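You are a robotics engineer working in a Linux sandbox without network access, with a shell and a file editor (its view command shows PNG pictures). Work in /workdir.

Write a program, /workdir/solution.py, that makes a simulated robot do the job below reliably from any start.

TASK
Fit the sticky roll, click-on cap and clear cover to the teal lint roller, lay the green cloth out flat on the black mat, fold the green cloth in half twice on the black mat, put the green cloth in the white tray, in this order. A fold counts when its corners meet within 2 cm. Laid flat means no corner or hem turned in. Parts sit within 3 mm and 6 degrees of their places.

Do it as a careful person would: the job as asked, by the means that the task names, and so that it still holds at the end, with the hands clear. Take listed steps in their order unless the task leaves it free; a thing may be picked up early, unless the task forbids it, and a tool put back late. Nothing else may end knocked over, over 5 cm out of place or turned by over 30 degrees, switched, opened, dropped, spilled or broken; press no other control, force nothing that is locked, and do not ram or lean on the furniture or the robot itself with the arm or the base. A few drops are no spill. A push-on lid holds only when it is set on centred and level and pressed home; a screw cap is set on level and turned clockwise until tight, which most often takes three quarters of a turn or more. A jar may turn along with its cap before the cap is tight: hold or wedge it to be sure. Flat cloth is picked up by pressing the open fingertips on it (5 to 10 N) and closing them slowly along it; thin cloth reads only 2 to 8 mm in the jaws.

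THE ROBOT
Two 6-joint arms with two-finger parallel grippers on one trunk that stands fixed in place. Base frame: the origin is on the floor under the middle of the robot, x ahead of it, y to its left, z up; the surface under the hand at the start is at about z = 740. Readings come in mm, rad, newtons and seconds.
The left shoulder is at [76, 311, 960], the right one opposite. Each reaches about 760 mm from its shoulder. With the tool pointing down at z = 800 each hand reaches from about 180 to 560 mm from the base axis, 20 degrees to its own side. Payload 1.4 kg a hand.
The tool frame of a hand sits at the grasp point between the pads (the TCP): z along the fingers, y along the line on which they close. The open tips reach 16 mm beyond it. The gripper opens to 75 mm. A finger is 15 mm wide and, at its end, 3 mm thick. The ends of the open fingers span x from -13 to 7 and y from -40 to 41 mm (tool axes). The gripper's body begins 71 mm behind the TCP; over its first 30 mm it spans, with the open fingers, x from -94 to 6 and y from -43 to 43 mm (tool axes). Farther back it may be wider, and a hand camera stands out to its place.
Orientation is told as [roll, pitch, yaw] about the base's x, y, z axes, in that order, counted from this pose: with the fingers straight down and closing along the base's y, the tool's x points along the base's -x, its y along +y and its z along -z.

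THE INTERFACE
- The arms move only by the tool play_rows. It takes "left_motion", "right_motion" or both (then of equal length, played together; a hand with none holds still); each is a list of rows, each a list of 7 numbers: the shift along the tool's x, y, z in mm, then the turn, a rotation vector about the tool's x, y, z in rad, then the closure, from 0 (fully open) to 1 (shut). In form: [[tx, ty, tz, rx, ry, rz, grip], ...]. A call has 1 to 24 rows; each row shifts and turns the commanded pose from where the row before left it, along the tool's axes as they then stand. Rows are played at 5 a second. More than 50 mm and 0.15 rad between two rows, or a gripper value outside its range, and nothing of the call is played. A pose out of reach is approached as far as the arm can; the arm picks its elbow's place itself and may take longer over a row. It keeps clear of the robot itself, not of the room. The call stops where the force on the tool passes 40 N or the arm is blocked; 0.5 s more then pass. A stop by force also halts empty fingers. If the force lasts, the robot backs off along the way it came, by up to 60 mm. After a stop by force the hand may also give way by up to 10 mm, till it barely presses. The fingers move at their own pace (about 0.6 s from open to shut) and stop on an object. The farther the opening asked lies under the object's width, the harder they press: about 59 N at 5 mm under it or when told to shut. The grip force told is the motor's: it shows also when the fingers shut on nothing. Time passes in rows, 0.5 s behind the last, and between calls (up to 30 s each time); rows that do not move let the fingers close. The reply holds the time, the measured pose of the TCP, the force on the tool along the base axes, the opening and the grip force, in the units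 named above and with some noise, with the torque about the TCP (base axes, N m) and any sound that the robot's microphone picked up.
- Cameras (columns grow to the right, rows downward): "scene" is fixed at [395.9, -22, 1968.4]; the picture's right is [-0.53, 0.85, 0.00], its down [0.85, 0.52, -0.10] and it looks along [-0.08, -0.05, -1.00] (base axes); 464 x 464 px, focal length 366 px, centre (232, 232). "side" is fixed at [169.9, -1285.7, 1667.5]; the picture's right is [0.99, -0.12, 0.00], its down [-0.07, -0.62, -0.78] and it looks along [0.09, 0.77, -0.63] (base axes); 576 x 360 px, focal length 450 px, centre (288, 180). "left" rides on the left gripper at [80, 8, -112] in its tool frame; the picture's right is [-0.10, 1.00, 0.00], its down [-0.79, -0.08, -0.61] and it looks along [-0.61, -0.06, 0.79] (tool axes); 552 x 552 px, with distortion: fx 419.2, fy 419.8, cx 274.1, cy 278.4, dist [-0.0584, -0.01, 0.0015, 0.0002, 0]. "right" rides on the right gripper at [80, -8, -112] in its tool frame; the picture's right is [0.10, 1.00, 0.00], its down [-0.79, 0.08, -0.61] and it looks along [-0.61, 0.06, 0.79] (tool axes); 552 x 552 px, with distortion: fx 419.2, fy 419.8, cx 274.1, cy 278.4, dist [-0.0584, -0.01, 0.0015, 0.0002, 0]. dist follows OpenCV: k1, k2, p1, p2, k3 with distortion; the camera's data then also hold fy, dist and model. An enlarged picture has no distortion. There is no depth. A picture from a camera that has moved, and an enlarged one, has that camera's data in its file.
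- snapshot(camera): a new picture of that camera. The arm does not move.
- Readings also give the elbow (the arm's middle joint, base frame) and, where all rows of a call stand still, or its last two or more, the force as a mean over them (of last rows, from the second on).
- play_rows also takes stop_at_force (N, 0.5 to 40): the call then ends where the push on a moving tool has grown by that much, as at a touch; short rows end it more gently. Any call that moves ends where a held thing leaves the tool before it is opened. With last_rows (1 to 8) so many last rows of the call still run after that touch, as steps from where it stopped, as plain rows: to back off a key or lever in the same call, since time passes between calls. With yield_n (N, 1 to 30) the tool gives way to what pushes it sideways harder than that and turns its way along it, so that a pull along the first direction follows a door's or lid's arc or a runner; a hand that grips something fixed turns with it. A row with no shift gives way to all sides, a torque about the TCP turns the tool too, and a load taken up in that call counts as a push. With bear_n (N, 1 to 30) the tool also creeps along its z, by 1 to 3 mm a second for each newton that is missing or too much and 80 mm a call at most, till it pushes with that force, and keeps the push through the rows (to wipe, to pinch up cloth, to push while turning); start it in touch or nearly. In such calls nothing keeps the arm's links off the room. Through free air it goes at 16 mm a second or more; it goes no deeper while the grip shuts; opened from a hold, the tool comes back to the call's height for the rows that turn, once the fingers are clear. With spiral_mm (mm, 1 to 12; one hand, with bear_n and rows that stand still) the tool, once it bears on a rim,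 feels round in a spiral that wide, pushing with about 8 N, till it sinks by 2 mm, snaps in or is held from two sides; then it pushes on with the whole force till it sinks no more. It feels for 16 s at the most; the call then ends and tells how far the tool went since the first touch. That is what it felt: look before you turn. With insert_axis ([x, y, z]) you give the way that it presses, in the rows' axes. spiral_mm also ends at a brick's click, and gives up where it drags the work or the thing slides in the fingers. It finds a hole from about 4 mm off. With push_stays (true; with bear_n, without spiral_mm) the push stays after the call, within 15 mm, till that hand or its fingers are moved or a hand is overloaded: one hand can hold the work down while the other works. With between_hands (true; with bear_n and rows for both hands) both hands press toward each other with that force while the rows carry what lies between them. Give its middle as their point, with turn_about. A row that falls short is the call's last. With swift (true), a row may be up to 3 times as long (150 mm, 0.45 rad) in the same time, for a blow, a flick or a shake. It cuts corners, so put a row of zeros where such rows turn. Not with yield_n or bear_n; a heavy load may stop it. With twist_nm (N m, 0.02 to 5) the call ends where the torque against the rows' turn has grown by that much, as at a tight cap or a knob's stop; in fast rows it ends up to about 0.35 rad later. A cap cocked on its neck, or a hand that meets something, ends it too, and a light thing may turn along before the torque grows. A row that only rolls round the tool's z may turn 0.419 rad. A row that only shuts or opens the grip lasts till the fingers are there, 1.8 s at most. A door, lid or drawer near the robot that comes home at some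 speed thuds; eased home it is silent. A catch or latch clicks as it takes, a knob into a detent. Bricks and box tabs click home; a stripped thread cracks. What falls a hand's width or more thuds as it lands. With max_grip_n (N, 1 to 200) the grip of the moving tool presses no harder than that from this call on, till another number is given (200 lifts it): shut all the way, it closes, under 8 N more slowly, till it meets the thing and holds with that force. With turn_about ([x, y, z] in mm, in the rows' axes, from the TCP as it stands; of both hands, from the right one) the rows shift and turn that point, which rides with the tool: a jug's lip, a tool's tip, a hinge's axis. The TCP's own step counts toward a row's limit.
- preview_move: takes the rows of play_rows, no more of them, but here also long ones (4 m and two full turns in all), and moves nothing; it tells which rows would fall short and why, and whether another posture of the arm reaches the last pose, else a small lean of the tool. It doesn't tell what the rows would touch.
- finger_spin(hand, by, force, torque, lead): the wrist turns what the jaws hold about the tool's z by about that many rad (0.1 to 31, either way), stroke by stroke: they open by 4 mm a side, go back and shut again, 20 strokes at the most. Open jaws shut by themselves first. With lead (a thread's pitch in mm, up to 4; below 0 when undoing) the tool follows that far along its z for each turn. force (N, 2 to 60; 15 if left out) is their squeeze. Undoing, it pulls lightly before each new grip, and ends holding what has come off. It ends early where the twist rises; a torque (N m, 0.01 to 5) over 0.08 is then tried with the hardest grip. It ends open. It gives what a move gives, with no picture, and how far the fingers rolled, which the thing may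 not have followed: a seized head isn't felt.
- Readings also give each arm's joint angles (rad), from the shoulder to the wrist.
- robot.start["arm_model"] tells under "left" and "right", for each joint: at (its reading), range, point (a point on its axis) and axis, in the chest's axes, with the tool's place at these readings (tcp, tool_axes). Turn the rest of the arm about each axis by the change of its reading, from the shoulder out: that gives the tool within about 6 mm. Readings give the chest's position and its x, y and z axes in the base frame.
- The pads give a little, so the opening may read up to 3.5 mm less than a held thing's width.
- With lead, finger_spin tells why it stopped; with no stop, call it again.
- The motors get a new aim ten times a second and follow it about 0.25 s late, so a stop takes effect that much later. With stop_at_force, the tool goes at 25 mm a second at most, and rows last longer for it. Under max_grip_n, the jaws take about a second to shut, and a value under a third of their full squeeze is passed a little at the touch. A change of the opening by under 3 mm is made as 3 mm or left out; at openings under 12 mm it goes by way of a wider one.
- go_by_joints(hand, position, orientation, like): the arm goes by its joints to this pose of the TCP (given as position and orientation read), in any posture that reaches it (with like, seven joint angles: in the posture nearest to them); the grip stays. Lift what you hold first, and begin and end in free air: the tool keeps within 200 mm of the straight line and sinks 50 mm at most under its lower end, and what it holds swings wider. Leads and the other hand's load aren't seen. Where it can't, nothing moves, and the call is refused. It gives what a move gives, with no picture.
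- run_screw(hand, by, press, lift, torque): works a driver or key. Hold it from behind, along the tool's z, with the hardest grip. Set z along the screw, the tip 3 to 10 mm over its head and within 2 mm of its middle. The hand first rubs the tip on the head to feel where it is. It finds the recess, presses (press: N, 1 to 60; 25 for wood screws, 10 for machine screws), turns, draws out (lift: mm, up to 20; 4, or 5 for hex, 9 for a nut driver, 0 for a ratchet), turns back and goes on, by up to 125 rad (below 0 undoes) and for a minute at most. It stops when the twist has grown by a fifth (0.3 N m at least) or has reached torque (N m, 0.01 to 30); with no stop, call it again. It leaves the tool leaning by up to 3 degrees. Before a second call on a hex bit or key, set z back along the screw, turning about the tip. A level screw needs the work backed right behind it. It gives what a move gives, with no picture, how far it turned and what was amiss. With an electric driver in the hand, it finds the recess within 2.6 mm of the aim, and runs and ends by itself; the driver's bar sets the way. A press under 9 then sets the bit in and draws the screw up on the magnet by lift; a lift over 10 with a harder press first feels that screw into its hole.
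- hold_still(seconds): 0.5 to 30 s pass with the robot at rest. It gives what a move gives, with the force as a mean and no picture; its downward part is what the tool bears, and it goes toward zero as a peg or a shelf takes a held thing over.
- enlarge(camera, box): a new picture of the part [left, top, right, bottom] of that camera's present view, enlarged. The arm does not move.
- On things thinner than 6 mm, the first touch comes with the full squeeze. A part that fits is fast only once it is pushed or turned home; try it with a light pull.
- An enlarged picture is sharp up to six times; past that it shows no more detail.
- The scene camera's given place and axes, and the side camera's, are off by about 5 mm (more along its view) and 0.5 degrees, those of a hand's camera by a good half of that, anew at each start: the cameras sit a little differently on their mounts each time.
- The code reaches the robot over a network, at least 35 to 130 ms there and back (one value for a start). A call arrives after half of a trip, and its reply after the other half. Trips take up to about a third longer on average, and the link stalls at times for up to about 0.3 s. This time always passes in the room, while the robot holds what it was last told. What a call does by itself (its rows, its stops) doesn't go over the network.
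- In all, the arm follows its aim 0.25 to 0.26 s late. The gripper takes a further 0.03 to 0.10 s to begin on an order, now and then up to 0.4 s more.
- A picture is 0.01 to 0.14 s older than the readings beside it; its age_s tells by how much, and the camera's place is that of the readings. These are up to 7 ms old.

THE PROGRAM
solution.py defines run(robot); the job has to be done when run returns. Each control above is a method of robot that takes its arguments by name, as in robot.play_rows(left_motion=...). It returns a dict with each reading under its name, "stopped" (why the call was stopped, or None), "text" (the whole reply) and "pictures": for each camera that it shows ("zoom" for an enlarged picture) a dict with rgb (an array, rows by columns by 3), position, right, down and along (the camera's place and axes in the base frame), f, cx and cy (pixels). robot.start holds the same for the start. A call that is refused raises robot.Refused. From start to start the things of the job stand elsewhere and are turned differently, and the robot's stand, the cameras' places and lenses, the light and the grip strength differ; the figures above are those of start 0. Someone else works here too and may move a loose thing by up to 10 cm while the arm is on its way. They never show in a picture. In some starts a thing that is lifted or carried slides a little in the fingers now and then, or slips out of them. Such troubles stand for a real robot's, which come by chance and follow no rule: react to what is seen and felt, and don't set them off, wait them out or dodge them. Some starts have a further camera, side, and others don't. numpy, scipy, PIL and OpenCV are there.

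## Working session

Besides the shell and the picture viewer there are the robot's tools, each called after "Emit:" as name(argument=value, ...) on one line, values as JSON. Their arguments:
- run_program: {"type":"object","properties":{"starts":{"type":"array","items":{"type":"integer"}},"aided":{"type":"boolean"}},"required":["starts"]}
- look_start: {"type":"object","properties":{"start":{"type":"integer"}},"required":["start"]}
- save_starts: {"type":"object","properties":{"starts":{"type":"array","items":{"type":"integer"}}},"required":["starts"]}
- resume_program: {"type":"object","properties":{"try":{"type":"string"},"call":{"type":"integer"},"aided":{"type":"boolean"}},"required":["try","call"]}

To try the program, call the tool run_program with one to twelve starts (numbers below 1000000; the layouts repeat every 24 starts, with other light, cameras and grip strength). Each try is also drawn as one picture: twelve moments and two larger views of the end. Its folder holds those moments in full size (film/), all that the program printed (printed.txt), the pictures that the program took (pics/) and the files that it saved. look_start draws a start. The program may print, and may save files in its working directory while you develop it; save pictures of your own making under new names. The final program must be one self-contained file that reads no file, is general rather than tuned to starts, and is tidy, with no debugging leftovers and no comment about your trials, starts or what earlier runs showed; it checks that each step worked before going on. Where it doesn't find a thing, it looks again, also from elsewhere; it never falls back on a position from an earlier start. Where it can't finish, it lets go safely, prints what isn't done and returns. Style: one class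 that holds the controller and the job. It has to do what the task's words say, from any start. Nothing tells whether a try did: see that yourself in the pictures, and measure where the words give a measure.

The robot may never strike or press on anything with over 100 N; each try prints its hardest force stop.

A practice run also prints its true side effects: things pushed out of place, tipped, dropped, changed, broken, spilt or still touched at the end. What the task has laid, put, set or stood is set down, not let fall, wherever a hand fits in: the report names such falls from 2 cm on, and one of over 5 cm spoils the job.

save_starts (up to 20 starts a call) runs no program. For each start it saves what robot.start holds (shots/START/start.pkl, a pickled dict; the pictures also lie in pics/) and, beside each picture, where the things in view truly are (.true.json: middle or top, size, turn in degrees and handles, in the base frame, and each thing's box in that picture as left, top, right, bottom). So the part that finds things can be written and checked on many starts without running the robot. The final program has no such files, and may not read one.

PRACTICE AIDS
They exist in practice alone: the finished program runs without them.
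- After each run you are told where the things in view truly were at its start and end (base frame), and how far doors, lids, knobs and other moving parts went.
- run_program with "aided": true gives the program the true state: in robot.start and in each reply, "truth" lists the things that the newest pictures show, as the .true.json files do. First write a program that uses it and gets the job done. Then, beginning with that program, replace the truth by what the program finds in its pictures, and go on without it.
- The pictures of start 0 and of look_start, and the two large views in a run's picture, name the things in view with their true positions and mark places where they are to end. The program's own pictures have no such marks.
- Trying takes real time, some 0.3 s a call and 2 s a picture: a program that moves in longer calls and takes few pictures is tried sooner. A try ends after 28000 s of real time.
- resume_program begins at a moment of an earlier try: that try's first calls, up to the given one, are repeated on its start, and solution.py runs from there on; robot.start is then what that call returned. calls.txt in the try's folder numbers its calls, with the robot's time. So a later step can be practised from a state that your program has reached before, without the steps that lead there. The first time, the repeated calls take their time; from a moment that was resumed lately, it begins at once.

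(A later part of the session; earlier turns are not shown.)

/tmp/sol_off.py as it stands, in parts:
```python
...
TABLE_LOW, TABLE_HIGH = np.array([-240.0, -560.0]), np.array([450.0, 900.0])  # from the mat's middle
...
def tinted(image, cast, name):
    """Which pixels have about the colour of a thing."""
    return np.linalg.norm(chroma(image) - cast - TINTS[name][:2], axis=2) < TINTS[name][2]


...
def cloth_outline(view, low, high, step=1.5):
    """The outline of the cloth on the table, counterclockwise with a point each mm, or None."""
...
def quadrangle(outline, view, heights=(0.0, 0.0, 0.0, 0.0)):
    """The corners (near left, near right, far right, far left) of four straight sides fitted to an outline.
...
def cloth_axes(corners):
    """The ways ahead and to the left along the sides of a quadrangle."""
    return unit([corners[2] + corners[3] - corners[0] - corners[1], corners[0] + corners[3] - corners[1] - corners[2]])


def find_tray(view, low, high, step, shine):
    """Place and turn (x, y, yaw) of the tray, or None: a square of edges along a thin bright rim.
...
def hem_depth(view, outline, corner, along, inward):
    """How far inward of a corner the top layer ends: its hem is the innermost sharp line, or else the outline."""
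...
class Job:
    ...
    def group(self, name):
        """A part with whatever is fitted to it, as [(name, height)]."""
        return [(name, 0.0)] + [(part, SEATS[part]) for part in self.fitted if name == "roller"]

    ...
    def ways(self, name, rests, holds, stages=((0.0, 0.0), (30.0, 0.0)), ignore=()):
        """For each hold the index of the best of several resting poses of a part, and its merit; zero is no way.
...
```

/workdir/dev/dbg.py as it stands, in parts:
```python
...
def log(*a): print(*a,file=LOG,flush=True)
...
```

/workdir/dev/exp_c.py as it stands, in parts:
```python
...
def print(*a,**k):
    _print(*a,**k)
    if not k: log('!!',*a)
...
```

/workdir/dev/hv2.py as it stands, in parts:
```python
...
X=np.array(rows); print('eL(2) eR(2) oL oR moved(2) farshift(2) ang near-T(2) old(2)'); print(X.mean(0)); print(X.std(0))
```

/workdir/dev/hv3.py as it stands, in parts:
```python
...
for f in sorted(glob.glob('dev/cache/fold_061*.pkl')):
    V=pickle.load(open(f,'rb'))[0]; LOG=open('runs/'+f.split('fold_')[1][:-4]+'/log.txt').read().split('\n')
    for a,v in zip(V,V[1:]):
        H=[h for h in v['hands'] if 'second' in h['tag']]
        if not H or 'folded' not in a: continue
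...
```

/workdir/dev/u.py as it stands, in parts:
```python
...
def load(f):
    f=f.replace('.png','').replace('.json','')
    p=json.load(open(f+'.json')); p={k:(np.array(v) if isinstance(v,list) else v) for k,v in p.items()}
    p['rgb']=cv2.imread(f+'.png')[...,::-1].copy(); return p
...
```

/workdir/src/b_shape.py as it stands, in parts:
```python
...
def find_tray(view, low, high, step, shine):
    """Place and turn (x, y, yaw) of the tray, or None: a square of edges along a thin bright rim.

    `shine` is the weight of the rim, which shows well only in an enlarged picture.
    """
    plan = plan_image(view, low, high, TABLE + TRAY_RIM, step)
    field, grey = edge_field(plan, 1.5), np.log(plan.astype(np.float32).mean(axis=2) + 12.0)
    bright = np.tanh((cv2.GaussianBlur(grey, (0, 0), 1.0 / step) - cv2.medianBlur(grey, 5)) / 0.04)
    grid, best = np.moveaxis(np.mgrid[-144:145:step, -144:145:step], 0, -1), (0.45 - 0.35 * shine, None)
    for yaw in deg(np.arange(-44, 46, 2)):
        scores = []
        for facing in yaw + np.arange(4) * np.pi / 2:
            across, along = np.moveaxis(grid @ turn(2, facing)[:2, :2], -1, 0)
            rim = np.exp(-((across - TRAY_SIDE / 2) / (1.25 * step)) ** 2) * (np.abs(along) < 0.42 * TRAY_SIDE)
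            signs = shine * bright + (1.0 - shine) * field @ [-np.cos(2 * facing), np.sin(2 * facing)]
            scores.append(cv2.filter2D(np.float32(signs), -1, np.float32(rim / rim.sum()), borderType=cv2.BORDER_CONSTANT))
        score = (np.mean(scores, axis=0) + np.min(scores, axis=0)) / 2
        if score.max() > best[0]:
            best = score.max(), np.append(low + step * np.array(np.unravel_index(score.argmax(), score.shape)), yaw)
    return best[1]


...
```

View /workdir/dev/t.png

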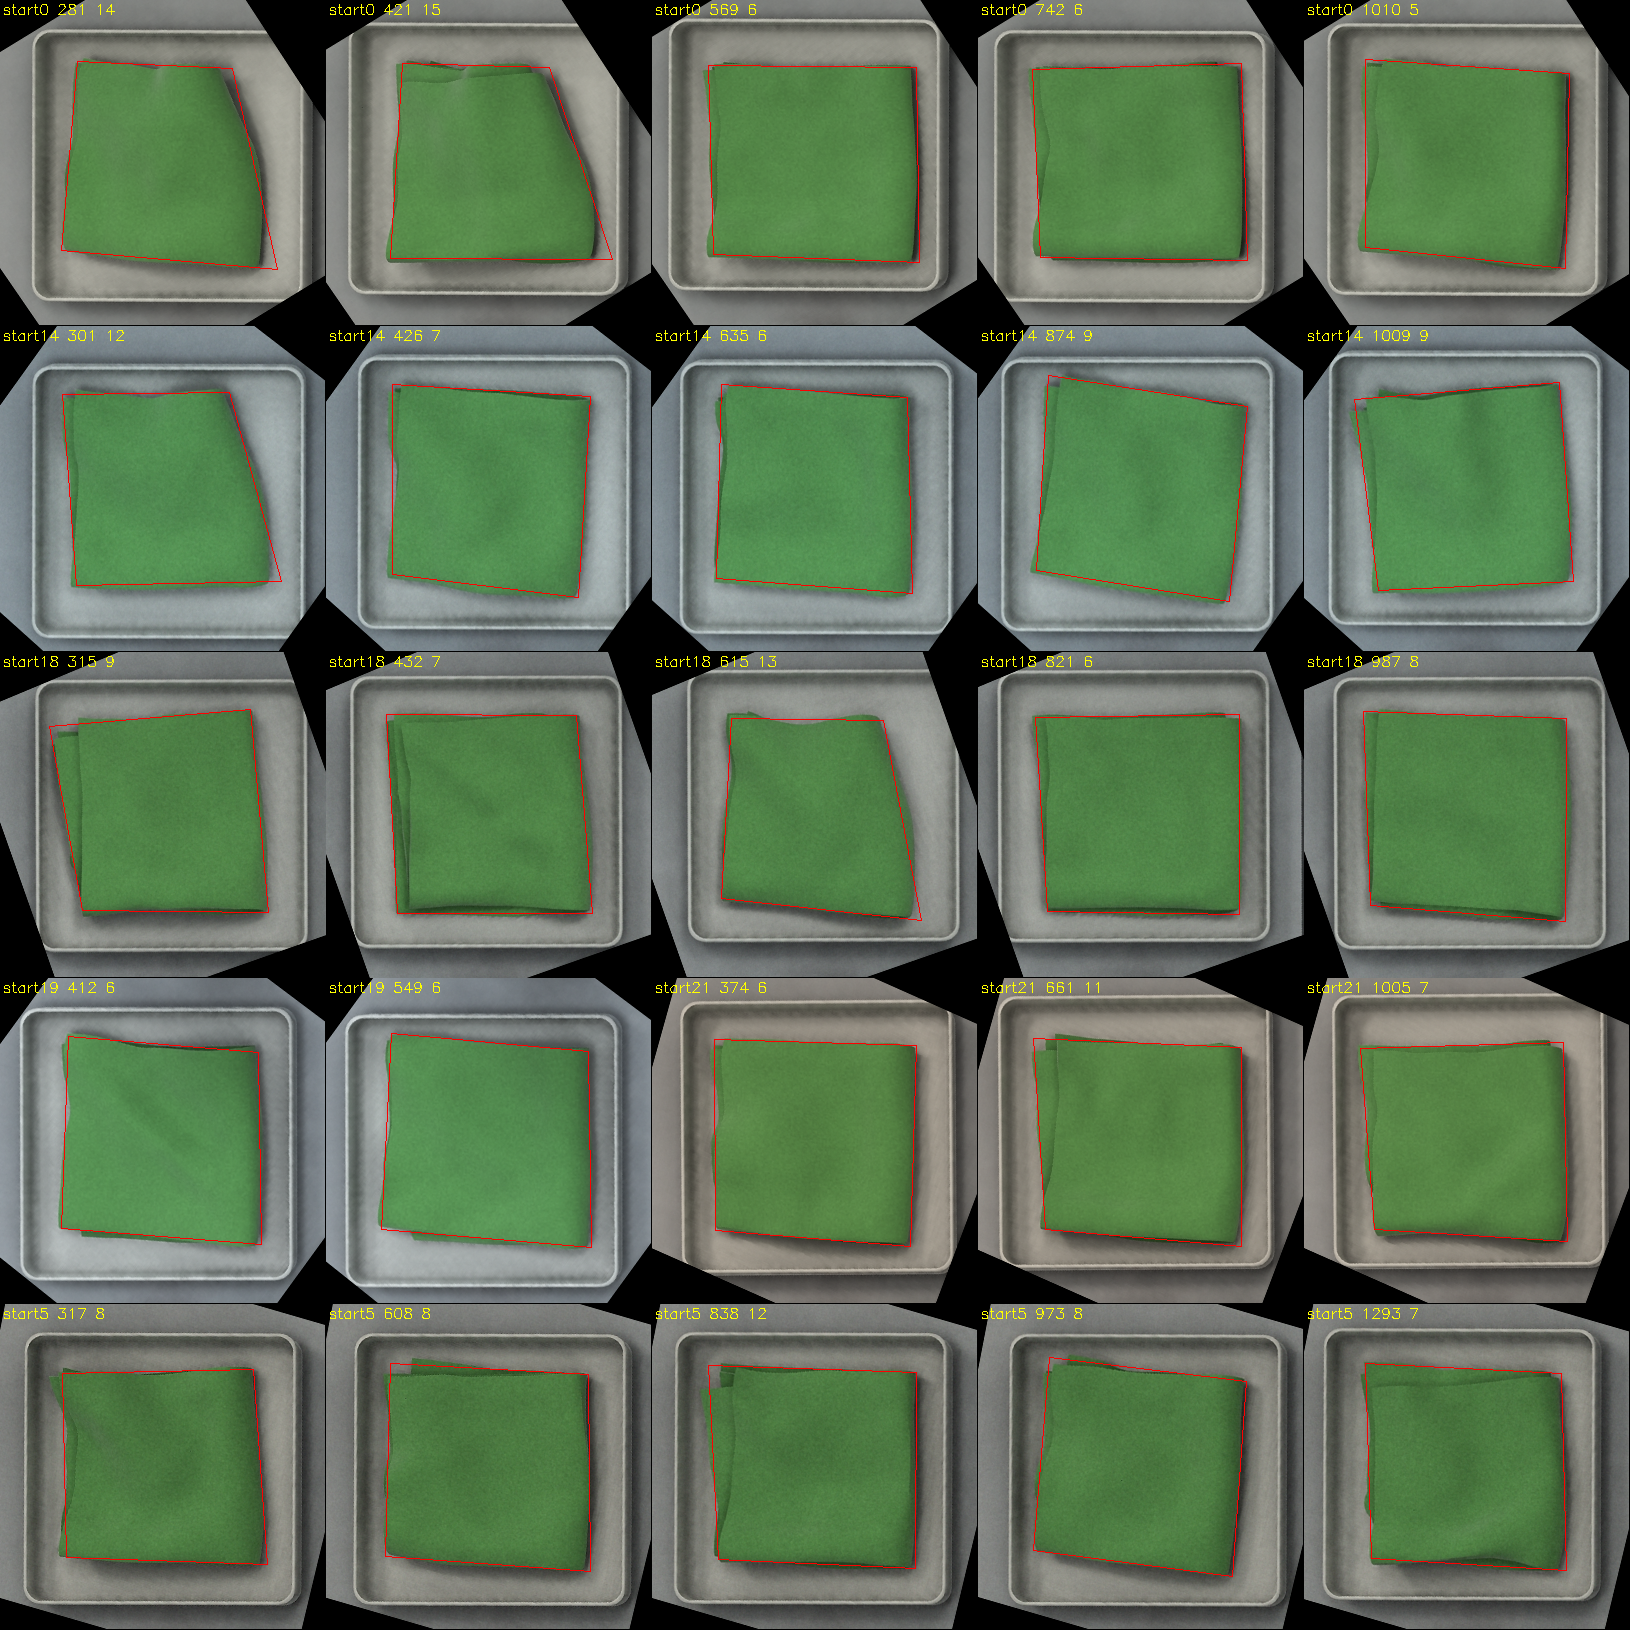

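```bash
cd /workdir && sed -n 80,288p src/b_parts.py | grep -n -A22 "^def tinted\|^def edge_field\|^def chroma" | cut -c1-150; cat > dev/tt.py <<'E'
import sys,pickle,glob; sys.path.insert(0,'dev')
import numpy as np
exec(''.join(open(f).read() for f in sorted(glob.glob('src/[a-b]_*.py'))))
np.set_printoptions(precision=1,suppress=True,linewidth=200)
for f in sorted(glob.glob('dev/cache/fold_061*.pkl')):
    T=pickle.load(open(f,'rb'))[1]; s=''
    for a,b in zip(T[::2],T[1::2]):
        t=find_tray(a, np.array([170.0, -900.0]), (760.0, 100.0), 4.0, 0.0)
        u=find_tray(b, t[:2] - 130.0, t[:2] + 130.0, 2.0, 0.7) if t is not None else None
        g=lambda t:'None' if t is None else '%d,%d,%d'%(*(t[:2]-a['mat'][:2]-[-90,-380]),np.degrees(t[2]))
        s+=f' {g(t)}>{g(u)}'
    print(f[19:-4],s)
E
python3 dev/tt.py
```

```text
64:def edge_field(image, blur):
65-    """For each pixel how clearly an edge runs through it, as cosine and sine of twice its direction."""
66-    smooth = np.log(cv2.GaussianBlur(image.astype(np.float32), (0, 0), 1.3) + 12.0)
67-    down, across = np.gradient(smooth, axis=(0, 1))
68-    strength = np.sum(across ** 2 + down ** 2, axis=2, keepdims=True) + 0.012 ** 2
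69-    field = np.dstack([np.sum(across ** 2 - down ** 2, axis=2), np.sum(2 * across * down, axis=2)]) / strength
70-    return cv2.GaussianBlur(field, (0, 0), blur)
71-
72-
73-def best_match(view, outline, pose, candidates, blur):
74-    """Of several poses near a given one, that whose outline follows the picture's edges best."""
75-    points, tangents = (part[::max(1, len(part) // 120)] for part in outline)
76-    x, y = edge_normals(view, pose, points, tangents)[1].T
77-    field = lookup(edge_field(view["rgb"], blur), project(view, transform(candidates, points)))
78-    return candidates[np.sum(field * np.column_stack([x * x - y * y, 2 * x * y]), axis=(1, 2)).argmax()]
79-
80-
81-def nearest_edges(image, pixels, normals, reach):
82-    """The clear change of colour that is nearest to each pixel along its normal, and whether there is one."""
83-    steps = np.arange(-reach - 1.5, reach + 1.75, 0.5)
84-    sideways = normals[:, None, ::-1] * [1, -1]
85-    profile = np.mean([lookup(image, pixels[:, None] + steps[:, None] * normals[:, None] + offset * sideways)
86-                       for offset in (-2, 0, 2)], axis=0)
--
139:def chroma(image):
140-    logs = np.log(cv2.GaussianBlur(image.astype(np.float32), (0, 0), 1.0) + 6.0)
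141-    return logs[..., [0, 2]] - logs[..., 1:2]
142-
143-
144:def tinted(image, cast, name):
145-    """Which pixels have about the colour of a thing."""
146-    return np.linalg.norm(chroma(image) - cast - TINTS[name][:2], axis=2) < TINTS[name][2]
147-
148-
149-def likeness(image, cast, name):
150-    """How far each pixel's colour goes from grey toward that of a thing, from 0 to 1."""
151-    tint = np.array(TINTS[name][:2])
152-    return np.clip((chroma(image) - cast) @ tint / (tint @ tint), 0.0, 1.0) * tinted(image, cast, name)
153-
154-
155-def silhouette(view, group, pose, z, low, step, size):
156-    """Stacked parts as they show in a square plan image at height z."""
157-    mask = np.zeros((size, size), np.uint8)
158-    for name, foot in group:
159-        rings = PROFILES[name][:, :1, None] * CIRCLE + (foot + PROFILES[name][:, 1:2, None]) * UP
160-        flat = (at_height(view, project(view, transform(pose, rings)), z)[..., :2] - low) / step
161-        for band in np.concatenate([flat[:-1], flat[1:]], axis=1):
162-            cv2.fillConvexPoly(mask, cv2.convexHull(np.int32(16 * band[:, ::-1].clip(-size, 2 * size))), 1, shift=4)
163-    return mask
164-
165-
166-def colour_match(view, group, poses, reach):
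start0  6,12,0>-1,0,0 -33,0,-6>-17,0,0 6,12,0>-1,2,0 10,12,2>-1,0,0 6,12,0>-1,2,0 -21,12,-4>-1,0,0 6,12,0>-1,2,0 -37,20,0>-19,0,0 6,4,0>-1,2,0 6,12,0>-1,0,0
start14  0,13,-2>-3,0,0 -35,1,0>-25,0,0 0,13,-2>-3,0,0 -27,5,-6>-15,0,0 -3,13,0>-3,0,0 -27,9,-6>-13,0,0 0,13,0>-1,0,0 -23,25,-8>-15,23,0 -3,13,0>-1,0,0 -27,1,2>-15,0,0
start18  9,0,0>1,0,0 5,-12,0>1,0,0 17,0,-2>1,0,0 5,15,0>1,0,0 9,0,0>1,0,0 9,-12,0>1,0,0 9,0,-2>1,0,0 1,27,2>1,19,0 13,0,0>1,0,0 1,23,0>1,17,0
start19  0,14,0>0,-1,0 -35,26,-2>None 0,14,2>0,-1,0 -39,22,-6>None
start21  21,10,0>3,0,0 9,2,0>3,0,0 21,14,0>3,0,0 13,14,-2>3,0,0 17,14,0>3,0,0 13,2,0>3,0,0
start5  2,0,-2>-1,0,0 -1,4,0>-1,0,0 6,4,-2>-1,0,0 2,8,-2>-1,0,0 6,8,-2>-1,0,0 2,8,0>-1,0,0 6,16,0>-1,0,0 2,8,0>-1,0,0 10,16,0>-1,0,0 2,4,-2>-1,0,0
```

```bash
cd /workdir && python3 - <<'E'
s=open('src/b_shape.py').read()
s=s.replace("""    grid, best = np.moveaxis""","""    bare = ~ndimage.binary_dilation(tinted(plan, view["cast"], "cloth"), iterations=3)
    grid, best = np.moveaxis""")
s=s.replace("signs = shine * bright + (1.0 - shine) * field @ [-np.cos(2 * facing), np.sin(2 * facing)]","signs = bare * (shine * bright + (1.0 - shine) * field @ [-np.cos(2 * facing), np.sin(2 * facing)])")
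open('src/b_shape.py','w').write(s)
E
sed -i 's/130.0/160.0/g' dev/tt.py; python3 dev/tt.py
```

```text
start0  6,12,0>-1,0,0 2,4,-2>-1,0,0 6,12,0>-1,2,0 10,8,0>-1,0,0 6,12,0>-1,2,0 6,12,0>-1,0,0 6,12,0>-1,2,0 2,4,2>-1,0,0 6,4,0>-1,2,0 6,8,0>-1,0,0
start14  0,13,-2>-3,0,0 -11,1,0>-3,0,0 0,13,-2>-3,0,0 -7,1,0>-1,0,0 -3,13,0>-3,0,0 -15,5,0>-1,0,0 0,13,0>-1,0,0 -7,9,0>-1,0,0 -3,13,0>-1,0,0 None>None
start18  9,0,0>1,0,0 5,-12,0>1,0,0 17,0,-2>1,0,0 1,15,2>1,0,0 9,0,0>1,0,0 9,-12,0>1,0,0 9,0,-2>1,0,0 5,11,0>1,0,0 13,0,0>1,0,0 1,7,2>1,0,0
start19  0,14,0>0,-1,0 0,14,0>0,-1,0 0,14,2>0,-1,0 None>None
start21  21,10,0>3,0,0 9,2,0>3,0,0 21,14,0>3,0,0 13,10,-2>3,0,0 17,14,0>3,0,0 13,2,0>3,0,0
start5  2,0,-2>-1,0,0 -1,4,0>-1,0,0 6,4,-2>-1,0,0 2,4,-2>-1,0,0 6,8,-2>-1,0,0 2,8,0>-1,0,0 6,16,0>-1,0,0 2,4,0>-1,0,0 10,16,0>-1,0,0 2,4,-2>-1,0,0
```

```bash
cd /workdir && cat >> dev/hv2.py <<'E'
np.set_printoptions(precision=2)
names='eLx eLy eRx eRy oL oR rot my fx fy ang nx ny ox oy'.split()
def fit(y,ks):
    A=np.c_[X[:,[names.index(k) for k in ks]],np.ones(len(X))]; b=np.linalg.lstsq(A,y,rcond=None)[0]; print(ks,b,'res',np.std(y-A@b).round(1))
for t in ('rot','ox'):
    print(t); y=X[:,names.index(t)]; fit(y,['fx']); fit(y,['ang']); fit(y,['fx','ang'])
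E
python3 dev/hv2.py | tail -8
```

```text
rot
['fx'] [ 0.38 -0.08] res 2.4
['ang'] [ 1.21 -0.26] res 2.1
['fx', 'ang'] [ 0.22  0.95 -0.01] res 1.9
ox
['fx'] [-0.43 -0.79] res 3.0
['ang'] [-1.5  -0.62] res 2.5
['fx', 'ang'] [-0.23 -1.23 -0.88] res 2.3
```

```bash
cd /workdir && cat > dev/hv4.py <<'E'
import sys,pickle,glob,re,ast; sys.path.insert(0,'dev')
import numpy as np
exec(''.join(open(f).read() for f in sorted(glob.glob('src/[a-b]_*.py'))))
np.set_printoptions(precision=1,suppress=True,linewidth=200)
def pts(view, outline, corner, ways):
    near = outline[np.argsort(np.linalg.norm(outline - corner, axis=1))[:90]]
    steps = near[np.argmin(near @ (ways + 0.45 * ways[::-1]).T, axis=0)]
    top = corner + sum(hem_depth(view, outline, corner, along, inward) * inward for along, inward in (ways, ways[::-1]))
    return np.array([*steps,top])
sp=lambda P:max(np.linalg.norm(a-b) for a,b in itertools.combinations(P,2))
rows=[]
for f in sorted(glob.glob('dev/cache/fold_061*.pkl')):
    V=pickle.load(open(f,'rb'))[0]
    for a,v in zip(V,V[1:]):
        H=[h for h in v['hands'] if 'second' in h['tag']]
        if not H or 'folded' not in a: continue
        h=H[0]; c=a['folded'][0][0]; M=cloth_axes(c); ahead,left=M; idx=np.argsort(a['C'][:,1])
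        o=cloth_outline(h,c[1]-130,c[1]+200,1.0); L=(o-c[1])@M.T
        xs=np.arange(30,131,2.); e=np.array([L[np.abs(L[:,0]-x)<1,1].min(initial=99) for x in xs]); k=np.polyfit(xs,e,1)
        B=(h['C'][idx[:2],:2]-c[1])@M.T; E=(v['C'][idx][:,:2]-c[1])@M.T
        o2=cloth_outline(v,v['mat'][:2]+TABLE_LOW,v['mat'][:2]+TABLE_HIGH); c2,_=quadrangle(o2,v,(4,5,16,16)); P=(pts(v,o2,c2[1],cloth_axes(c2))-c[1])@M.T
        g=np.array([86*k[0],e[:15].mean()]); C2=(c2[1]-c[1])@M.T
        hid=np.maximum(g+[1,3],C2)
        rows.append([k[0]*86,k[1],e[:15].mean(),e.mean(),*E[:2].mean(0),*E[:2].max(0),sp(P),sp([*P,hid]),sp(E)])
        print(a['run'][4:].ljust(8),a['tag'].split()[0].ljust(5),np.round(rows[-1]).astype(int),'C2',np.round(C2),'P',np.round(P).astype(int).tolist(),'E',np.round(E).astype(int).tolist())
X=np.array(rows); np.set_printoptions(precision=2)
names='a k1 e0 em Ex Ey Mx My m mh t'.split()
def fit(t,ks):
    y=X[:,names.index(t)];A=np.c_[X[:,[names.index(k) for k in ks]],np.ones(len(X))]; b=np.linalg.lstsq(A,y,rcond=None)[0]; print(t,ks,b,'res',np.std(y-A@b).round(1))
fit('Ex',['a']);fit('Mx',['a']);fit('Ey',['k1']);fit('Ey',['e0']);fit('Ey',['em']);fit('Ey',['em','a']);fit('My',['e0']);fit('t',['m']);fit('t',['mh'])
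E
python3 dev/hv4.py
```

```text
start0   235   [-3 11 10  9 -3 11 -3 12  9  9  8] C2 [-2.  9.] P [[-2, 12], [1, 8], [-2, 16]] E [[-3, 10], [-3, 12], [2, 9], [0, 17]]
start0   373   [-1 14 13 13 -4 20 -3 25 24 24 28] C2 [-5.  8.] P [[-4, 13], [-1, 10], [21, 14]] E [[-5, 15], [-3, 25], [-2, 11], [23, 17]]
start0   523   [-2 15 13 12 -3 20 -2 21 10 11 15] C2 [-4.  4.] P [[2, 8], [3, 6], [7, 15]] E [[-4, 18], [-2, 21], [2, 6], [9, 17]]
start0   695   [ 0 12 12 12 -2 13  0 15  7  7  9] C2 [-4.  8.] P [[-4, 11], [-3, 9], [-4, 16]] E [[-5, 12], [0, 15], [-4, 11], [0, 19]]
start0   963   [-4 12 10  8 -5 11 -3 12 18 18 20] C2 [-7.  7.] P [[-6, 10], [-2, 7], [-6, 25]] E [[-6, 10], [-3, 12], [-1, 8], [-7, 27]]
start14  253   [ 2 14 14 15  1 15  5 17  8  8 10] C2 [-2. 12.] P [[0, 18], [3, 15], [-1, 21]] E [[5, 13], [-2, 17], [1, 13], [-2, 21]]
start14  378   [ 4 12 14 16  4 16 10 18  6  8 13] C2 [-2. 14.] P [[0, 22], [3, 18], [-1, 23]] E [[10, 14], [-1, 18], [1, 17], [0, 22]]
start14  587   [ 2  4  5  6  2  3  3  4 10 10  8] C2 [-1.  1.] P [[1, 5], [4, 2], [0, 11]] E [[3, 2], [0, 4], [0, 8], [1, 10]]
start14  827   [ 2 12 14 14  4 15  7 15 14 15 18] C2 [-11.  12.] P [[-9, 26], [0, 15], [-8, 23]] E [[7, 14], [2, 15], [-1, 13], [-10, 22]]
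start14  963   [-3 20 18 17 -6 21 -6 23 27 27 26] C2 [-7.  6.] P [[-6, 21], [16, 5], [12, 21]] E [[-6, 19], [-6, 23], [13, 5], [5, 20]]
start18  268   [-3 11 10  9 -2 13 -1 13 14 15 18] C2 [-1. 12.] P [[-3, 16], [-1, 14], [-1, 28]] E [[-1, 13], [-3, 12], [10, 9], [0, 24]]
start18  385   [-1 14 13 12 -3 17 -2 18 13 13 15] C2 [-7. 15.] P [[-7, 22], [-2, 18], [3, 29]] E [[-2, 16], [-3, 18], [-7, 18], [6, 27]]
start18  568   [ 0 11 11 11  2 15  4 16 10 10 10] C2 [-0.  7.] P [[-1, 17], [4, 9], [4, 15]] E [[-1, 13], [4, 16], [4, 6], [5, 13]]
start18  772   [ 0 13 13 13  1 22  7 24 16 16 19] C2 [-3.  5.] P [[-4, 10], [-2, 9], [11, 15]] E [[-5, 20], [7, 24], [-2, 7], [13, 13]]
start18  939   [ 2 15 16 18  0 24  3 28  7 13 23] C2 [-4.  5.] P [[-2, 8], [-1, 7], [2, 14]] E [[3, 20], [-4, 28], [-1, 5], [3, 13]]
start19  364   [-2 27 26 25 -3 24 -3 25  5 25 22] C2 [-3.  3.] P [[1, 7], [4, 4], [0, 8]] E [[-3, 23], [-3, 25], [2, 4], [-1, 9]]
start19  502   [-3 41 39 38  1 49  5 50  6 21 29] C2 [-9. 20.] P [[-7, 26], [-3, 21], [-9, 24]] E [[-2, 50], [5, 47], [-5, 21], [-8, 26]]
start21  327   [ 0 16 15 15  2 17  4 18  7  7  7] C2 [ 1. 13.] P [[0, 18], [3, 15], [1, 21]] E [[0, 15], [4, 18], [4, 14], [3, 21]]
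start21  493   [ 7 18 21 25 10 22 11 24 16 18 17] C2 [-7. 11.] P [[-9, 29], [-1, 16], [-2, 25]] E [[11, 20], [9, 24], [-2, 15], [-5, 26]]
start21  615   [-5 22 20 18 -7 24 -6 26 31 31 30] C2 [-2.  2.] P [[-9, 27], [11, 4], [11, 23]] E [[-8, 26], [-6, 22], [12, 2], [5, 24]]
start21  959   [-4 19 17 16 -4 21 -4 24 15 16 22] C2 [-2.  6.] P [[-1, 9], [1, 7], [13, 15]] E [[-4, 18], [-4, 24], [3, 6], [16, 16]]
start5   270   [-1 11 11 10 -4 13 -4 14  9 10 16] C2 [-3. 12.] P [[-4, 15], [-3, 14], [-3, 23]] E [[-4, 13], [-4, 14], [8, 10], [0, 25]]
start5   560   [ 0 13 13 13 -1 17  0 18 10 10 10] C2 [-1. 12.] P [[-1, 20], [3, 11], [-2, 16]] E [[0, 15], [-3, 18], [3, 10], [1, 17]]
start5   792   [-1 15 14 13 -8 21 -7 25 28 28 31] C2 [-7.  6.] P [[-6, 19], [13, 4], [11, 32]] E [[-7, 17], [-9, 25], [13, 3], [-1, 31]]
start5   926   [ 2 11 11 12 -1 16  1 16  9  9 12] C2 [-1. 14.] P [[-1, 18], [3, 15], [-1, 22]] E [[1, 15], [-2, 16], [6, 12], [-1, 22]]
start5   1245  [-1  5  4  4 -1 11  1 15 24 24 26] C2 [-6.  9.] P [[-4, 12], [-2, 10], [19, 14]] E [[1, 8], [-4, 15], [-2, 10], [22, 15]]
Ex ['a'] [ 1.15 -0.54] res 2.2
Mx ['a'] [1.39 1.31] res 2.9
Ey ['k1'] [1.04 2.58] res 3.0
Ey ['e0'] [1.09 2.21] res 3.0
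Ey ['em'] [1.07 2.58] res 3.4
Ey ['em', 'a'] [ 1.08 -0.67  2.13] res 2.9
My ['e0'] [1.1  3.92] res 3.8
t ['m'] [0.71 8.2 ] res 5.2
t ['mh'] [0.95 3.17] res 2.9
```

```bash
cd /workdir && grep -A12 '#364 .*FOLD1' runs/061_start19/log.txt | cut -c1-220; grep -A12 '#268 .*FOLD1' runs/061_start18/log.txt | cut -c1-220; grep -B12 -A6 '#675 .*FLAT' runs/061_start19/log.txt | cut -c1-330;  tail -32 runs/061_start19/log.txt | cut -c1-330
```

```text
#364 t=654 r=834 FOLD1 [319, 156, 319, 154]
checkpoint f1 at call 364
#371 t=671 r=860  pinch ['second_fold'] [('r', 7.3, [322, 118, 739], [3, 7])] [[279, 151, 742], [263, -159, 744], [263, -157, 749], [271, 150, 759]] open 0.47 top 770
#372 t=675 r=869   carry 4 [(7.0, [329, -69, 794])] [[291, -29, 797], [260, -138, 744], [260, -135, 748], [276, -37, 813]] open 0.24 top 823
#373 t=675 r=870   farthest right [ 332.3 -136.6]
#374 t=677 r=874   carry 5 [(7.0, [330, -75, 756])] [[288, -38, 760], [260, -138, 743], [260, -136, 748], [272, -53, 778]] open 0.23 top 785
#376 t=679 r=877  targets {'right': [330, -81]}
#377 t=680 r=880    opened [[267, -47, 775], [260, -142, 742], [260, -140, 747], [262, -62, 782]] open 0.23 top 782
#380 t=685 r=887  smoothed [[263, -156, 748], [259, -142, 742], [259, -140, 745], [265, -161, 744]] open 0.26 top 771
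#386 t=693 r=897  patted [[262, -156, 748], [259, -142, 742], [259, -140, 745], [265, -161, 744]] open 0.26 top 771
#389 t=698 r=901 SEE A=25.7 sides [164, 159, 158, 161] stray 5.9 [[262, -156, 748], [259, -142, 742], [259, -140, 745], [265, -161, 744]] open 0.26 top 771
   gaps [3.4 5.4]
#389 t=698 r=901 FOLD2 [163, 156, 157, 158]
#268 t=460 r=540 FOLD1 [313, 158, 321, 157]
checkpoint f1 at call 268
#275 t=475 r=555  pinch ['second_fold'] [('r', 5.4, [321, 119, 740], [3, 6])] [[261, -151, 753], [257, -153, 747], [275, 156, 742], [275, 151, 754]] open 0.46 top 768
#276 t=479 r=563   carry 4 [(5.4, [324, -71, 793])] [[261, -148, 753], [258, -149, 747], [274, -37, 788], [274, -43, 810]] open 0.26 top 822
#277 t=479 r=564   farthest right [ 330.1 -149.9]
#278 t=481 r=568   carry 5 [(5.4, [328, -95, 757])] [[261, -148, 753], [257, -150, 747], [270, -70, 757], [274, -74, 775]] open 0.25 top 795
#278 t=481 r=568  targets {'right': [328, -94]}
#279 t=487 r=576    opened [[260, -148, 752], [257, -150, 746], [261, -123, 778], [270, -122, 790]] open 0.26 top 795
#282 t=492 r=582  smoothed [[260, -148, 751], [257, -150, 746], [260, -137, 754], [270, -153, 753]] open 0.26 top 777
#288 t=502 r=593  patted [[258, -149, 750], [256, -150, 747], [259, -138, 753], [269, -153, 753]] open 0.26 top 777
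#291 t=506 r=596 SEE A=25.6 sides [161, 157, 160, 162] stray 4.1 [[258, -149, 750], [256, -150, 747], [259, -138, 753], [269, -153, 753]] open 0.26 top 777
   gaps [ 2.  14.1]
#291 t=506 r=596 FOLD2 [157, 157, 156, 162]
#641 t=1204 r=1729  released [[555, 179, 742], [257, 156, 758], [268, -157, 752], [579, -136, 741]] open 1.0 top 758
#645 t=1210 r=1736 SEE A=101.0 sides [318, 317, 320, 317] stray 9.7 [[564, 173, 743], [258, 156, 759], [267, -156, 752], [578, -144, 743]] open 1.0 top 759
!! Trying again: the fingers missed the cloth
#654 t=1228 r=1760  released [[534, 170, 742], [259, 146, 758], [280, -165, 752], [591, -138, 743]] open 0.98 top 758
#656 t=1236 r=1773  released [[562, 173, 743], [260, 146, 758], [280, -165, 752], [591, -138, 743]] open 1.0 top 758
#660 t=1243 r=1778 SEE A=99.5 sides [319, 315, 319, 311] stray 9.4 [[562, 173, 743], [260, 146, 758], [280, -165, 752], [591, -138, 743]] open 1.0 top 758
#660 t=1243 r=1778 FLAT [[251, 150], [276, -168], [590, -140], [560, 177]]
checkpoint flat at call 660
!! Trying again: the fingers missed the cloth
#669 t=1258 r=1798  released [[531, 170, 741], [260, 140, 758], [290, -171, 752], [600, -135, 742]] open 0.98 top 758
#671 t=1266 r=1809  released [[560, 173, 743], [260, 140, 758], [290, -171, 752], [600, -135, 742]] open 1.0 top 758
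#675 t=1272 r=1815 SEE A=99.5 sides [319, 316, 318, 310] stray 9.4 [[560, 173, 743], [260, 140, 758], [290, -171, 752], [600, -135, 742]] open 1.0 top 758
#675 t=1272 r=1815 FLAT [[251, 143], [286, -174], [600, -137], [559, 178]]
checkpoint flat at call 675
!! Trying again: the fingers missed the cloth
#591 t=1098 r=1566 SEE A=62.3 sides [401, 165, 420, 187] stray 69.4 [[488, 102, 743], [379, 260, 746], [378, 95, 742], [366, -175, 742]] open 0.63 top 776
#598 t=1116 r=1590  pinch ['lay_out'] [('l', 4.2, [461, 96, 739], [-114, 5]), ('r', 7.3, [358, -153, 740], [66, 4])] [[469, 111, 741], [378, 261, 746], [378, 96, 742], [350, -166, 746]] open 0.55 top 779
#601 t=1128 r=1617   carry 11 [(3.8, [276, 127, 744]), (2.8, [290, -129, 749])] [[278, 145, 746], [556, 166, 742], [571, -152, 742], [289, -145, 747]] open 0.85 top 773
#602 t=1130 r=1619    opened [[256, 144, 762], [557, 167, 742], [572, -151, 742], [305, -147, 745]] open 0.92 top 772
#605 t=1134 r=1626  smoothed [[247, 148, 745], [557, 167, 742], [572, -151, 742], [259, -158, 748]] open 0.98 top 754
#609 t=1141 r=1632 SEE A=98.0 sides [304, 318, 318, 313] stray 7.5 [[247, 148, 745], [557, 167, 742], [572, -151, 742], [259, -158, 748]] open 0.98 top 754
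#616 t=1160 r=1654  pinch ['lay_out'] [('l', 3.8, [545, 151, 739], [-88, 9]), ('r', 3.8, [559, -137, 737], [93, 3])] [[277, 166, 745], [555, 166, 741], [554, -151, 741], [273, -150, 747]] open 0.92 top 755
#619 t=1172 r=1681   carry 11 [(3.8, [278, 137, 745]), (3.1, [283, -143, 745])] [[548, 177, 743], [292, 142, 746], [284, -154, 743], [569, -141, 744]] open 0.89 top 764
#620 t=1173 r=1684    opened [[548, 176, 743], [305, 144, 745], [299, -153, 743], [569, -141, 744]] open 0.89 top 773
#623 t=1177 r=1691  smoothed [[548, 176, 743], [244, 150, 757], [262, -157, 753], [569, -141, 744]] open 1.0 top 757
#627 t=1184 r=1697 SEE A=99.3 sides [316, 315, 319, 313] stray 5.7 [[548, 176, 743], [244, 150, 757], [262, -157, 753], [569, -141, 744]] open 1.0 top 757
#627 t=1184 r=1697 FLAT [[239, 155], [260, -160], [574, -142], [551, 176]]
checkpoint flat at call 627
  #633 play_rows t=1195.0: stopped in row 2 (right hand): the force on the tool passed its limit at 40 N (the readings are from after the stop); the commanded pose is now the measured one
!! Trying again: the fingers missed the cloth
#638 t=1201 r=1723  released [[533, 175, 742], [258, 158, 758], [261, -154, 753], [572, -139, 741]] open 0.98 top 758
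  #639 play_rows t=1201.7: stopped in row 1 (right hand): the force on the tool passed its limit at 40 N (the readings are from after the stop); the commanded pose is now the measured one
#641 t=1204 r=1729  released [[555, 179, 742], [257, 156, 758], [268, -157, 752], [579, -136, 741]] open 1.0 top 758
#645 t=1210 r=1736 SEE A=101.0 sides [318, 317, 320, 317] stray 9.7 [[564, 173, 743], [258, 156, 759], [267, -156, 752], [578, -144, 743]] open 1.0 top 759
!! Trying again: the fingers missed the cloth
#654 t=1228 r=1760  released [[534, 170, 742], [259, 146, 758], [280, -165, 752], [591, -138, 743]] open 0.98 top 758
#656 t=1236 r=1773  released [[562, 173, 743], [260, 146, 758], [280, -165, 752], [591, -138, 743]] open 1.0 top 758
#660 t=1243 r=1778 SEE A=99.5 sides [319, 315, 319, 311] stray 9.4 [[562, 173, 743], [260, 146, 758], [280, -165, 752], [591, -138, 743]] open 1.0 top 758
#660 t=1243 r=1778 FLAT [[251, 150], [276, -168], [590, -140], [560, 177]]
checkpoint flat at call 660
!! Trying again: the fingers missed the cloth
#669 t=1258 r=1798  released [[531, 170, 741], [260, 140, 758], [290, -171, 752], [600, -135, 742]] open 0.98 top 758
#671 t=1266 r=1809  released [[560, 173, 743], [260, 140, 758], [290, -171, 752], [600, -135, 742]] open 1.0 top 758
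#675 t=1272 r=1815 SEE A=99.5 sides [319, 316, 318, 310] stray 9.4 [[560, 173, 743], [260, 140, 758], [290, -171, 752], [600, -135, 742]] open 1.0 top 758
#675 t=1272 r=1815 FLAT [[251, 143], [286, -174], [600, -137], [559, 178]]
checkpoint flat at call 675
!! Trying again: the fingers missed the cloth
```

```bash
cd /workdir && cat >> dev/x.py <<'E'
X=np.array(rows); X=np.c_[X[:,:-2],X[:,0]-X[:,6],X[:,5]+X[:,6],X[:,-2:]]; names=names[:-2]+['taut4','drag']+names[-2:]
print('all'); fit(-1,['land']);fit(-1,['land','taut4']);fit(-1,['land','drag']);fit(-1,['land','drag','tipin']);fit(-1,['land','edge5']);fit(-1,['land','edge5','edgeP']);fit(-1,['land','drag','w4'])
E
python3 dev/x.py | tail -8
```

```text
all
dy ['land'] [  0.95 -53.57] res 6.4
dy ['land', 'taut4'] [   0.67    0.4  -144.93] res 5.5
dy ['land', 'drag'] [ 0.36 -0.79 -9.44] res 4.4
dy ['land', 'drag', 'tipin'] [  0.25  -0.86  -0.37 -15.88] res 4.1
dy ['land', 'edge5'] [  0.79  -0.58 -41.8 ] res 5.2
dy ['land', 'edge5', 'edgeP'] [ 0.19 -0.79 -1.16  3.7 ] res 4.2
dy ['land', 'drag', 'w4'] [ 0.26 -0.8  -1.11  3.25] res 4.1
```

```bash
cd /workdir && python3 - <<'E'
s=open('dev/hv4.py').read()
s=s.replace("    V=pickle.load(open(f,'rb'))[0]\n","    V=pickle.load(open(f,'rb'))[0]; LOG=open('runs/'+f.split('fold_')[1][:-4]+'/log.txt').read().split('\\n')\n")
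s=s.replace("        hid=","""        n=int(a['tag'].split()[0]); LL=[l for l in LOG if l.startswith('#') and n<int(l.split()[0][1:])<=int(v['tag'].split()[0])]
        tg=M@(np.array(ast.literal_eval(re.search(r"(\\[[-\\d, ]+\\])",[l for l in LL if 'targets' in l][0]).group(1)))-c[1])
        tp=M@(np.array(ast.literal_eval(re.search(r"[\\d.]+, (\\[[-\\d, ]+\\])",[l for l in LL if 'pinch' in l][0]).group(1)),float)[:2]-c[0])
        need=tg-(E[2:].mean(0)-E[:2].mean(0))
        o1=cloth_outline(a,a['mat'][:2]+TABLE_LOW,a['mat'][:2]+TABLE_HIGH); lag=[((pts(a,o1,c[i],np.array([ahead,w]))-c[i])@ahead)[2] for i,w in ((0,-left),(1,left))]
        hid=""")
s=s.replace("sp(E)])","sp(E),*need,*tp,*lag])").replace("m mh t'","m mh t nx ny px py lagL lagR'").replace(",'C2',np.round(C2),'P',np.round(P).astype(int).tolist(),'E',np.round(E).astype(int).tolist()","")
s+="fit('nx',['a']);fit('nx',['a','px']);fit('nx',['a','px','lagL','lagR']);fit('ny',['e0']);fit('ny',['e0','a']);fit('ny',['e0','py']);fit('ny',['k1']);fit('ny',['k1','py'])\n"
s+="X=X[np.isin(np.arange(len(X)),[1,20,25],invert=True)];fit('nx',[]);fit('nx',['a']);fit('nx',['a','px']);fit('nx',['a','px','lagL','lagR']);fit('ny',['e0']);X=X[X[:,2]<25];fit('ny',['e0']);fit('ny',['k1'])"
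open('dev/hv5.py','w').write(s)
E
python3 dev/hv5.py
```

```text
start0   235   [ -3  11  10   9  -3  11  -3  12   9   9   8  64  62  68 -43   0  -1]
start0   373   [ -1  14  13  13  -4  20  -3  25  24  24  28  54  75  70 -34  -2  -1]
start0   523   [ -2  15  13  12  -3  20  -2  21  10  11  15  60  77  68 -38  -3   1]
start0   695   [  0  12  12  12  -2  13   0  15   7   7   9  70  67  69 -40  -1  -1]
start0   963   [ -4  12  10   8  -5  11  -3  12  18  18  20  66  58  67 -38   0  -3]
start14  253   [  2  14  14  15   1  15   5  17   8   8  10  72  69  66 -42  -2   4]
start14  378   [  4  12  14  16   4  16  10  18   6   8  13  76  69  67 -39   3  12]
start14  587   [  2   4   5   6   2   3   3   4  10  10   8  72  56  69 -41   0   2]
start14  827   [  2  12  14  14   4  15   7  15  14  15  18  80  68  70 -42   5   7]
start14  963   [ -3  20  18  17  -6  21  -6  23  27  27  26  56  82  65 -38  12  -1]
start18  268   [ -3  11  10   9  -2  13  -1  13  14  15  18  64  62  71 -35   9  -1]
start18  385   [ -1  14  13  12  -3  17  -2  18  13  13  15  70  64  65 -40  -2  -2]
start18  568   [  0  11  11  11   2  15   4  16  10  10  10  70  72  65 -36  -1  -1]
start18  772   [  0  13  13  13   1  22   7  24  16  16  19  68  81  68 -33  -4  -1]
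start18  939   [  2  15  16  18   0  24   3  28   7  13  23  73  89  68 -31  -3   7]
start19  364   [ -2  27  26  25  -3  24  -3  25   5  25  22  67  99  69 -38  -1   0]
start19  502   [ -3  41  39  38   1  49   5  50   6  21  29  79 120  64 -44  -1  12]
start21  327   [  0  16  15  15   2  17   4  18   7   7   7  71  71  72 -43   0   0]
start21  493   [  7  18  21  25  10  22  11  24  16  18  17  85  82  70 -45  -1  -1]
start21  615   [ -5  22  20  18  -7  24  -6  26  31  31  30  55  84  63 -37  -1   0]
start21  959   [ -4  19  17  16  -4  21  -4  24  15  16  22  55  82  67 -43  -4  -4]
start5   270   [ -1  11  11  10  -4  13  -4  14   9  10  16  61  62  65 -40   0  -2]
start5   560   [  0  13  13  13  -1  17   0  18  10  10  10  68  72  67 -37  -2   0]
start5   792   [ -1  15  14  13  -8  21  -7  25  28  28  31  55  73  64 -39  13   1]
start5   926   [  2  11  11  12  -1  16   1  16   9   9  12  68  66  67 -41   3   1]
start5   1245  [ -1   5   4   4  -1  11   1  15  24  24  26  57  59  66 -43  -1   3]
Ex ['a'] [ 1.15 -0.54] res 2.2
Mx ['a'] [1.39 1.31] res 2.9
Ey ['k1'] [1.04 2.58] res 3.0
Ey ['e0'] [1.09 2.21] res 3.0
Ey ['em'] [1.07 2.58] res 3.4
Ey ['em', 'a'] [ 1.08 -0.67  2.13] res 2.9
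My ['e0'] [1.1  3.92] res 3.8
t ['m'] [0.71 8.2 ] res 5.2
t ['mh'] [0.95 3.17] res 2.9
nx ['a'] [ 2.14 67.88] res 5.8
nx ['a', 'px'] [ 2.08  0.23 52.69] res 5.7
nx ['a', 'px', 'lagL', 'lagR'] [ 1.56  0.56 -0.29  0.76 28.99] res 4.9
ny ['e0'] [ 1.92 45.97] res 5.0
ny ['e0', 'a'] [ 1.91 -0.16 46.02] res 4.9
ny ['e0', 'py'] [ 2.01  0.84 77.84] res 4.0
ny ['k1'] [ 1.81 46.83] res 5.2
ny ['k1', 'py'] [ 1.86  0.68 72.89] res 4.7
nx [] [68.24] res 7.5
nx ['a'] [ 1.99 68.9 ] res 5.1
nx ['a', 'px'] [ 1.85  0.47 37.43] res 5.0
nx ['a', 'px', 'lagL', 'lagR'] [ 1.33  0.78 -0.46  0.72 15.8 ] res 3.7
ny ['e0'] [ 1.98 44.47] res 4.9
ny ['e0'] [ 1.97 44.53] res 5.1
ny ['k1'] [ 1.86 45.61] res 5.6
```

```bash
cd /workdir && grep -B5 -A4 'no clear way' runs/061_start5/log.txt | cut -c1-260 | head -50; grep -B6 -A4 'stopped on their way' runs/061_start19/log.txt | cut -c1-330; grep -n -A14 "def note_cloth" src/d_roller.py; cat dev/tr_asm.py
```

```text
#1103 t=2280 r=3451  smoothed [[253, -261, 753], [566, -268, 746], [494, -171, 745], [259, 24, 771]] open 0.76 top 771
#1107 t=2287 r=3457 SEE A=74.1 sides [287, 313, 188, 325] stray 3.3 [[253, -261, 753], [566, -268, 746], [494, -171, 745], [259, 24, 771]] open 0.76 top 771
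!! Trying again: the fingers missed the cloth
#1118 t=2318 r=3491  released [[283, -268, 744], [567, -271, 745], [495, -177, 745], [259, 17, 771]] open 0.73 top 771
#1120 t=2321 r=3496  released [[260, -270, 748], [567, -271, 745], [495, -177, 745], [259, 17, 771]] open 0.75 top 771
!! Trying again: no clear way for the left arm
!! Trying again: no clear way for the left arm
!! Trying again: no clear way for the left arm
#1124 t=2331 r=3505 SEE A=73.8 sides [287, 313, 186, 329] stray 5.4 [[260, -270, 748], [567, -271, 745], [495, -177, 745], [259, 17, 771]] open 0.75 top 771
#1131 t=2345 r=3524  pinch ['lay_out'] [('l', 4.0, [284, -23, 740], [-90, 4]), ('r', 2.8, [284, -254, 744], [91, 24])] [[286, -256, 761], [567, -270, 745], [495, -176, 745], [262, -10, 778]] open 0.7 top 778
#1134 t=2357 r=3556   carry 11 [(4.0, [288, -18, 744]), (2.4, [289, -247, 749])] [[290, -249, 768], [576, -261, 746], [503, -166, 745], [270, 1, 783]] open 0.71 top 783
#1135 t=2359 r=3559    opened [[267, -259, 756], [576, -261, 746], [503, -166, 745], [269, 15, 773]] open 0.74 top 773
#287 t=491 r=591  pinch ['lay_out'] [('l', 4.2, [418, 94, 744], [-101, 24]), ('r', 3.1, [379, -71, 740], [76, 24])] [[394, -55, 758], [396, -101, 763], [431, 106, 748], [356, 168, 742]] open 0.4 top 771
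#290 t=503 r=616   carry 11 [(3.5, [290, 81, 750]), (3.1, [292, -76, 749])] [[575, -134, 742], [313, -105, 769], [315, 72, 780], [577, 35, 750]] open 0.68 top 780
#291 t=504 r=619    opened [[576, -134, 742], [260, -130, 747], [264, 22, 753], [577, 35, 751]] open 0.73 top 768
#294 t=509 r=625  smoothed [[576, -134, 742], [259, -131, 743], [263, 22, 749], [577, 35, 751]] open 0.74 top 756
#298 t=516 r=629 SEE A=73.9 sides [227, 313, 241, 319] stray 3.7 [[576, -134, 742], [259, -131, 743], [263, 22, 749], [577, 35, 751]] open 0.74 top 756
  #301 play_rows t=526.0: right hand out of reach, approached as far as the arm can: row 11 (row 11: the arm would meet the other arm; short by 7.0 mm and 0.017 rad)
!! Trying again: the arms were stopped on their way
#307 t=534 r=643 SEE A=73.8 sides [227, 313, 241, 319] stray 3.9 [[576, -134, 742], [259, -131, 743], [263, 22, 749], [577, 35, 751]] open 0.74 top 756
#314 t=554 r=674  pinch ['lay_out'] [('l', 4.2, [550, 84, 741], [-58, 20]), ('r', 4.5, [272, 80, 739], [-43, 4])] [[576, -133, 742], [258, -125, 743], [272, 53, 770], [564, 38, 771]] open 0.71 top 771
#317 t=567 r=706   carry 11 [(3.1, [286, 119, 749]), (3.8, [284, -154, 747])] [[500, 144, 742], [501, -175, 742], [322, -163, 767], [333, 141, 758]] open 0.73 top 767
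#318 t=568 r=709    opened [[500, 144, 742], [504, -174, 742], [339, -167, 747], [335, 144, 752]] open 0.76 top 754
447:    def note_cloth(self, view):
448-        """Keep clear of the cloth, which may be heaped up toward its middle."""
449-        low, step = self.mat[:2] + TABLE_LOW, 5.0
450-        plan = plan_image(view, low, self.mat[:2] + TABLE_HIGH, TABLE + 10.0, step)
451-        patches = blobs(tinted(plan, view["cast"], "cloth"), 100)
452-        if patches:
453-            inward = step * ndimage.distance_transform_edt(np.any(patches, axis=0))[::5, ::5]
454-            self.obstacles["cloth"] = [(*(low + 5 * step * index), 15.0, TABLE + min(20.0 + 1.2 * inward[tuple(index)], 70.0))
455-                                       for index in np.argwhere(inward > 0)]
def terr(j,n,p):
    t=j.robot.T.get(NAMES[n]); return '' if t is None else f"err {midpoint(n,p)[:2]-mine(j,t['centre'])[:2]} true tilt {t['tilt']}"
def pinfo(n,p): return f"{np.round(midpoint(n,p)).astype(int).tolist()} tip {np.degrees(np.arccos(np.clip(p[2,2],-1,1))):.0f}"+('' if on_end(p) else f" rel {np.degrees(wrapped(direction(p[:2,2])-bearing('left',p[:3,3]))):.0f}")
def holdinfo(H): return f"hold u,y,v {H[:3,3]} tilt {np.degrees(np.arctan2(np.hypot(H[0,2],H[1,2]),-H[2,2])):.1f} roll {np.degrees(H[2,1]):.1f}"
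trace('measure',lambda j,r,v,n,*a,**k: say(j,'measure',v['camera'],n,pinfo(n,r[0]),round(r[1],2),terr(j,n,r[0])) if v['camera']!='scene' and 'find' not in j.stack else 0)
trace('find',lambda j,r,v,n,*a: say(j,' find',v['camera'],n,r and (pinfo(n,j.poses[n]),terr(j,n,j.poses[n]))) if not r or not upright(j.poses[n]) or j.robot.T.get(NAMES[n],{}).get('tilt',0)>5 else 0)
trace('survey',lambda j,r: (say(j,'survey missing',r,{k:p[:2,3].round() for k,p in j.poses.items()}),checkpoint(j,'see_s%d'%j.robot.n),save_data(j)))
trace('take',lambda j,r,n,*a: say(j,'took',n,j.width('left'),holdinfo(j.hold)))
trace('inspect_held',lambda j,r,*a: say(j,'inspect',holdinfo(j.hold)))
trace('step',lambda j,r,*a: LOWER.append((j.held_pose()[:3,3]-j.poses['roller'][:3,3],j.force('left'))) if 'lower_on' in j.stack else 0)
LOWER=[]
trace('push_down',lambda j,r,h,f: say(j,' push',f[-1],j.held_pose()[:3,3]-j.poses['roller'][:3,3],j.force('left'),j.width('left')) if j.held and f[-1]>0 else 0)
def lowered(j,r,*a):
    if not r:
        for x in LOWER: log('     ',*x)
    LOWER.clear(); say(j,'lower_on',r)
trace('lower_on',lowered); trace('sight'); trace('set_down',lambda j,r,*a: say(j,'set down',{k:pinfo(k,p) for k,p in j.poses.items()}))
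trace('height_on_roller',lambda j,r,n: say(j,'height',n,r,j.robot.T.get(NAMES[n],{}).get('centre'),j.robot.T.get(NAMES['roller'],{}).get('centre')))
trace('withdraw',lambda j,r: say(j,'withdraw'))
trace('fit',lambda j,r,n: checkpoint(j,n))
def save_data(j): dump('data',dict(state=state(j),v=VIEWS))
_print=print
def print(*a,**k):
    _print(*a,**k)
    if not k: log('!!',*a)
```

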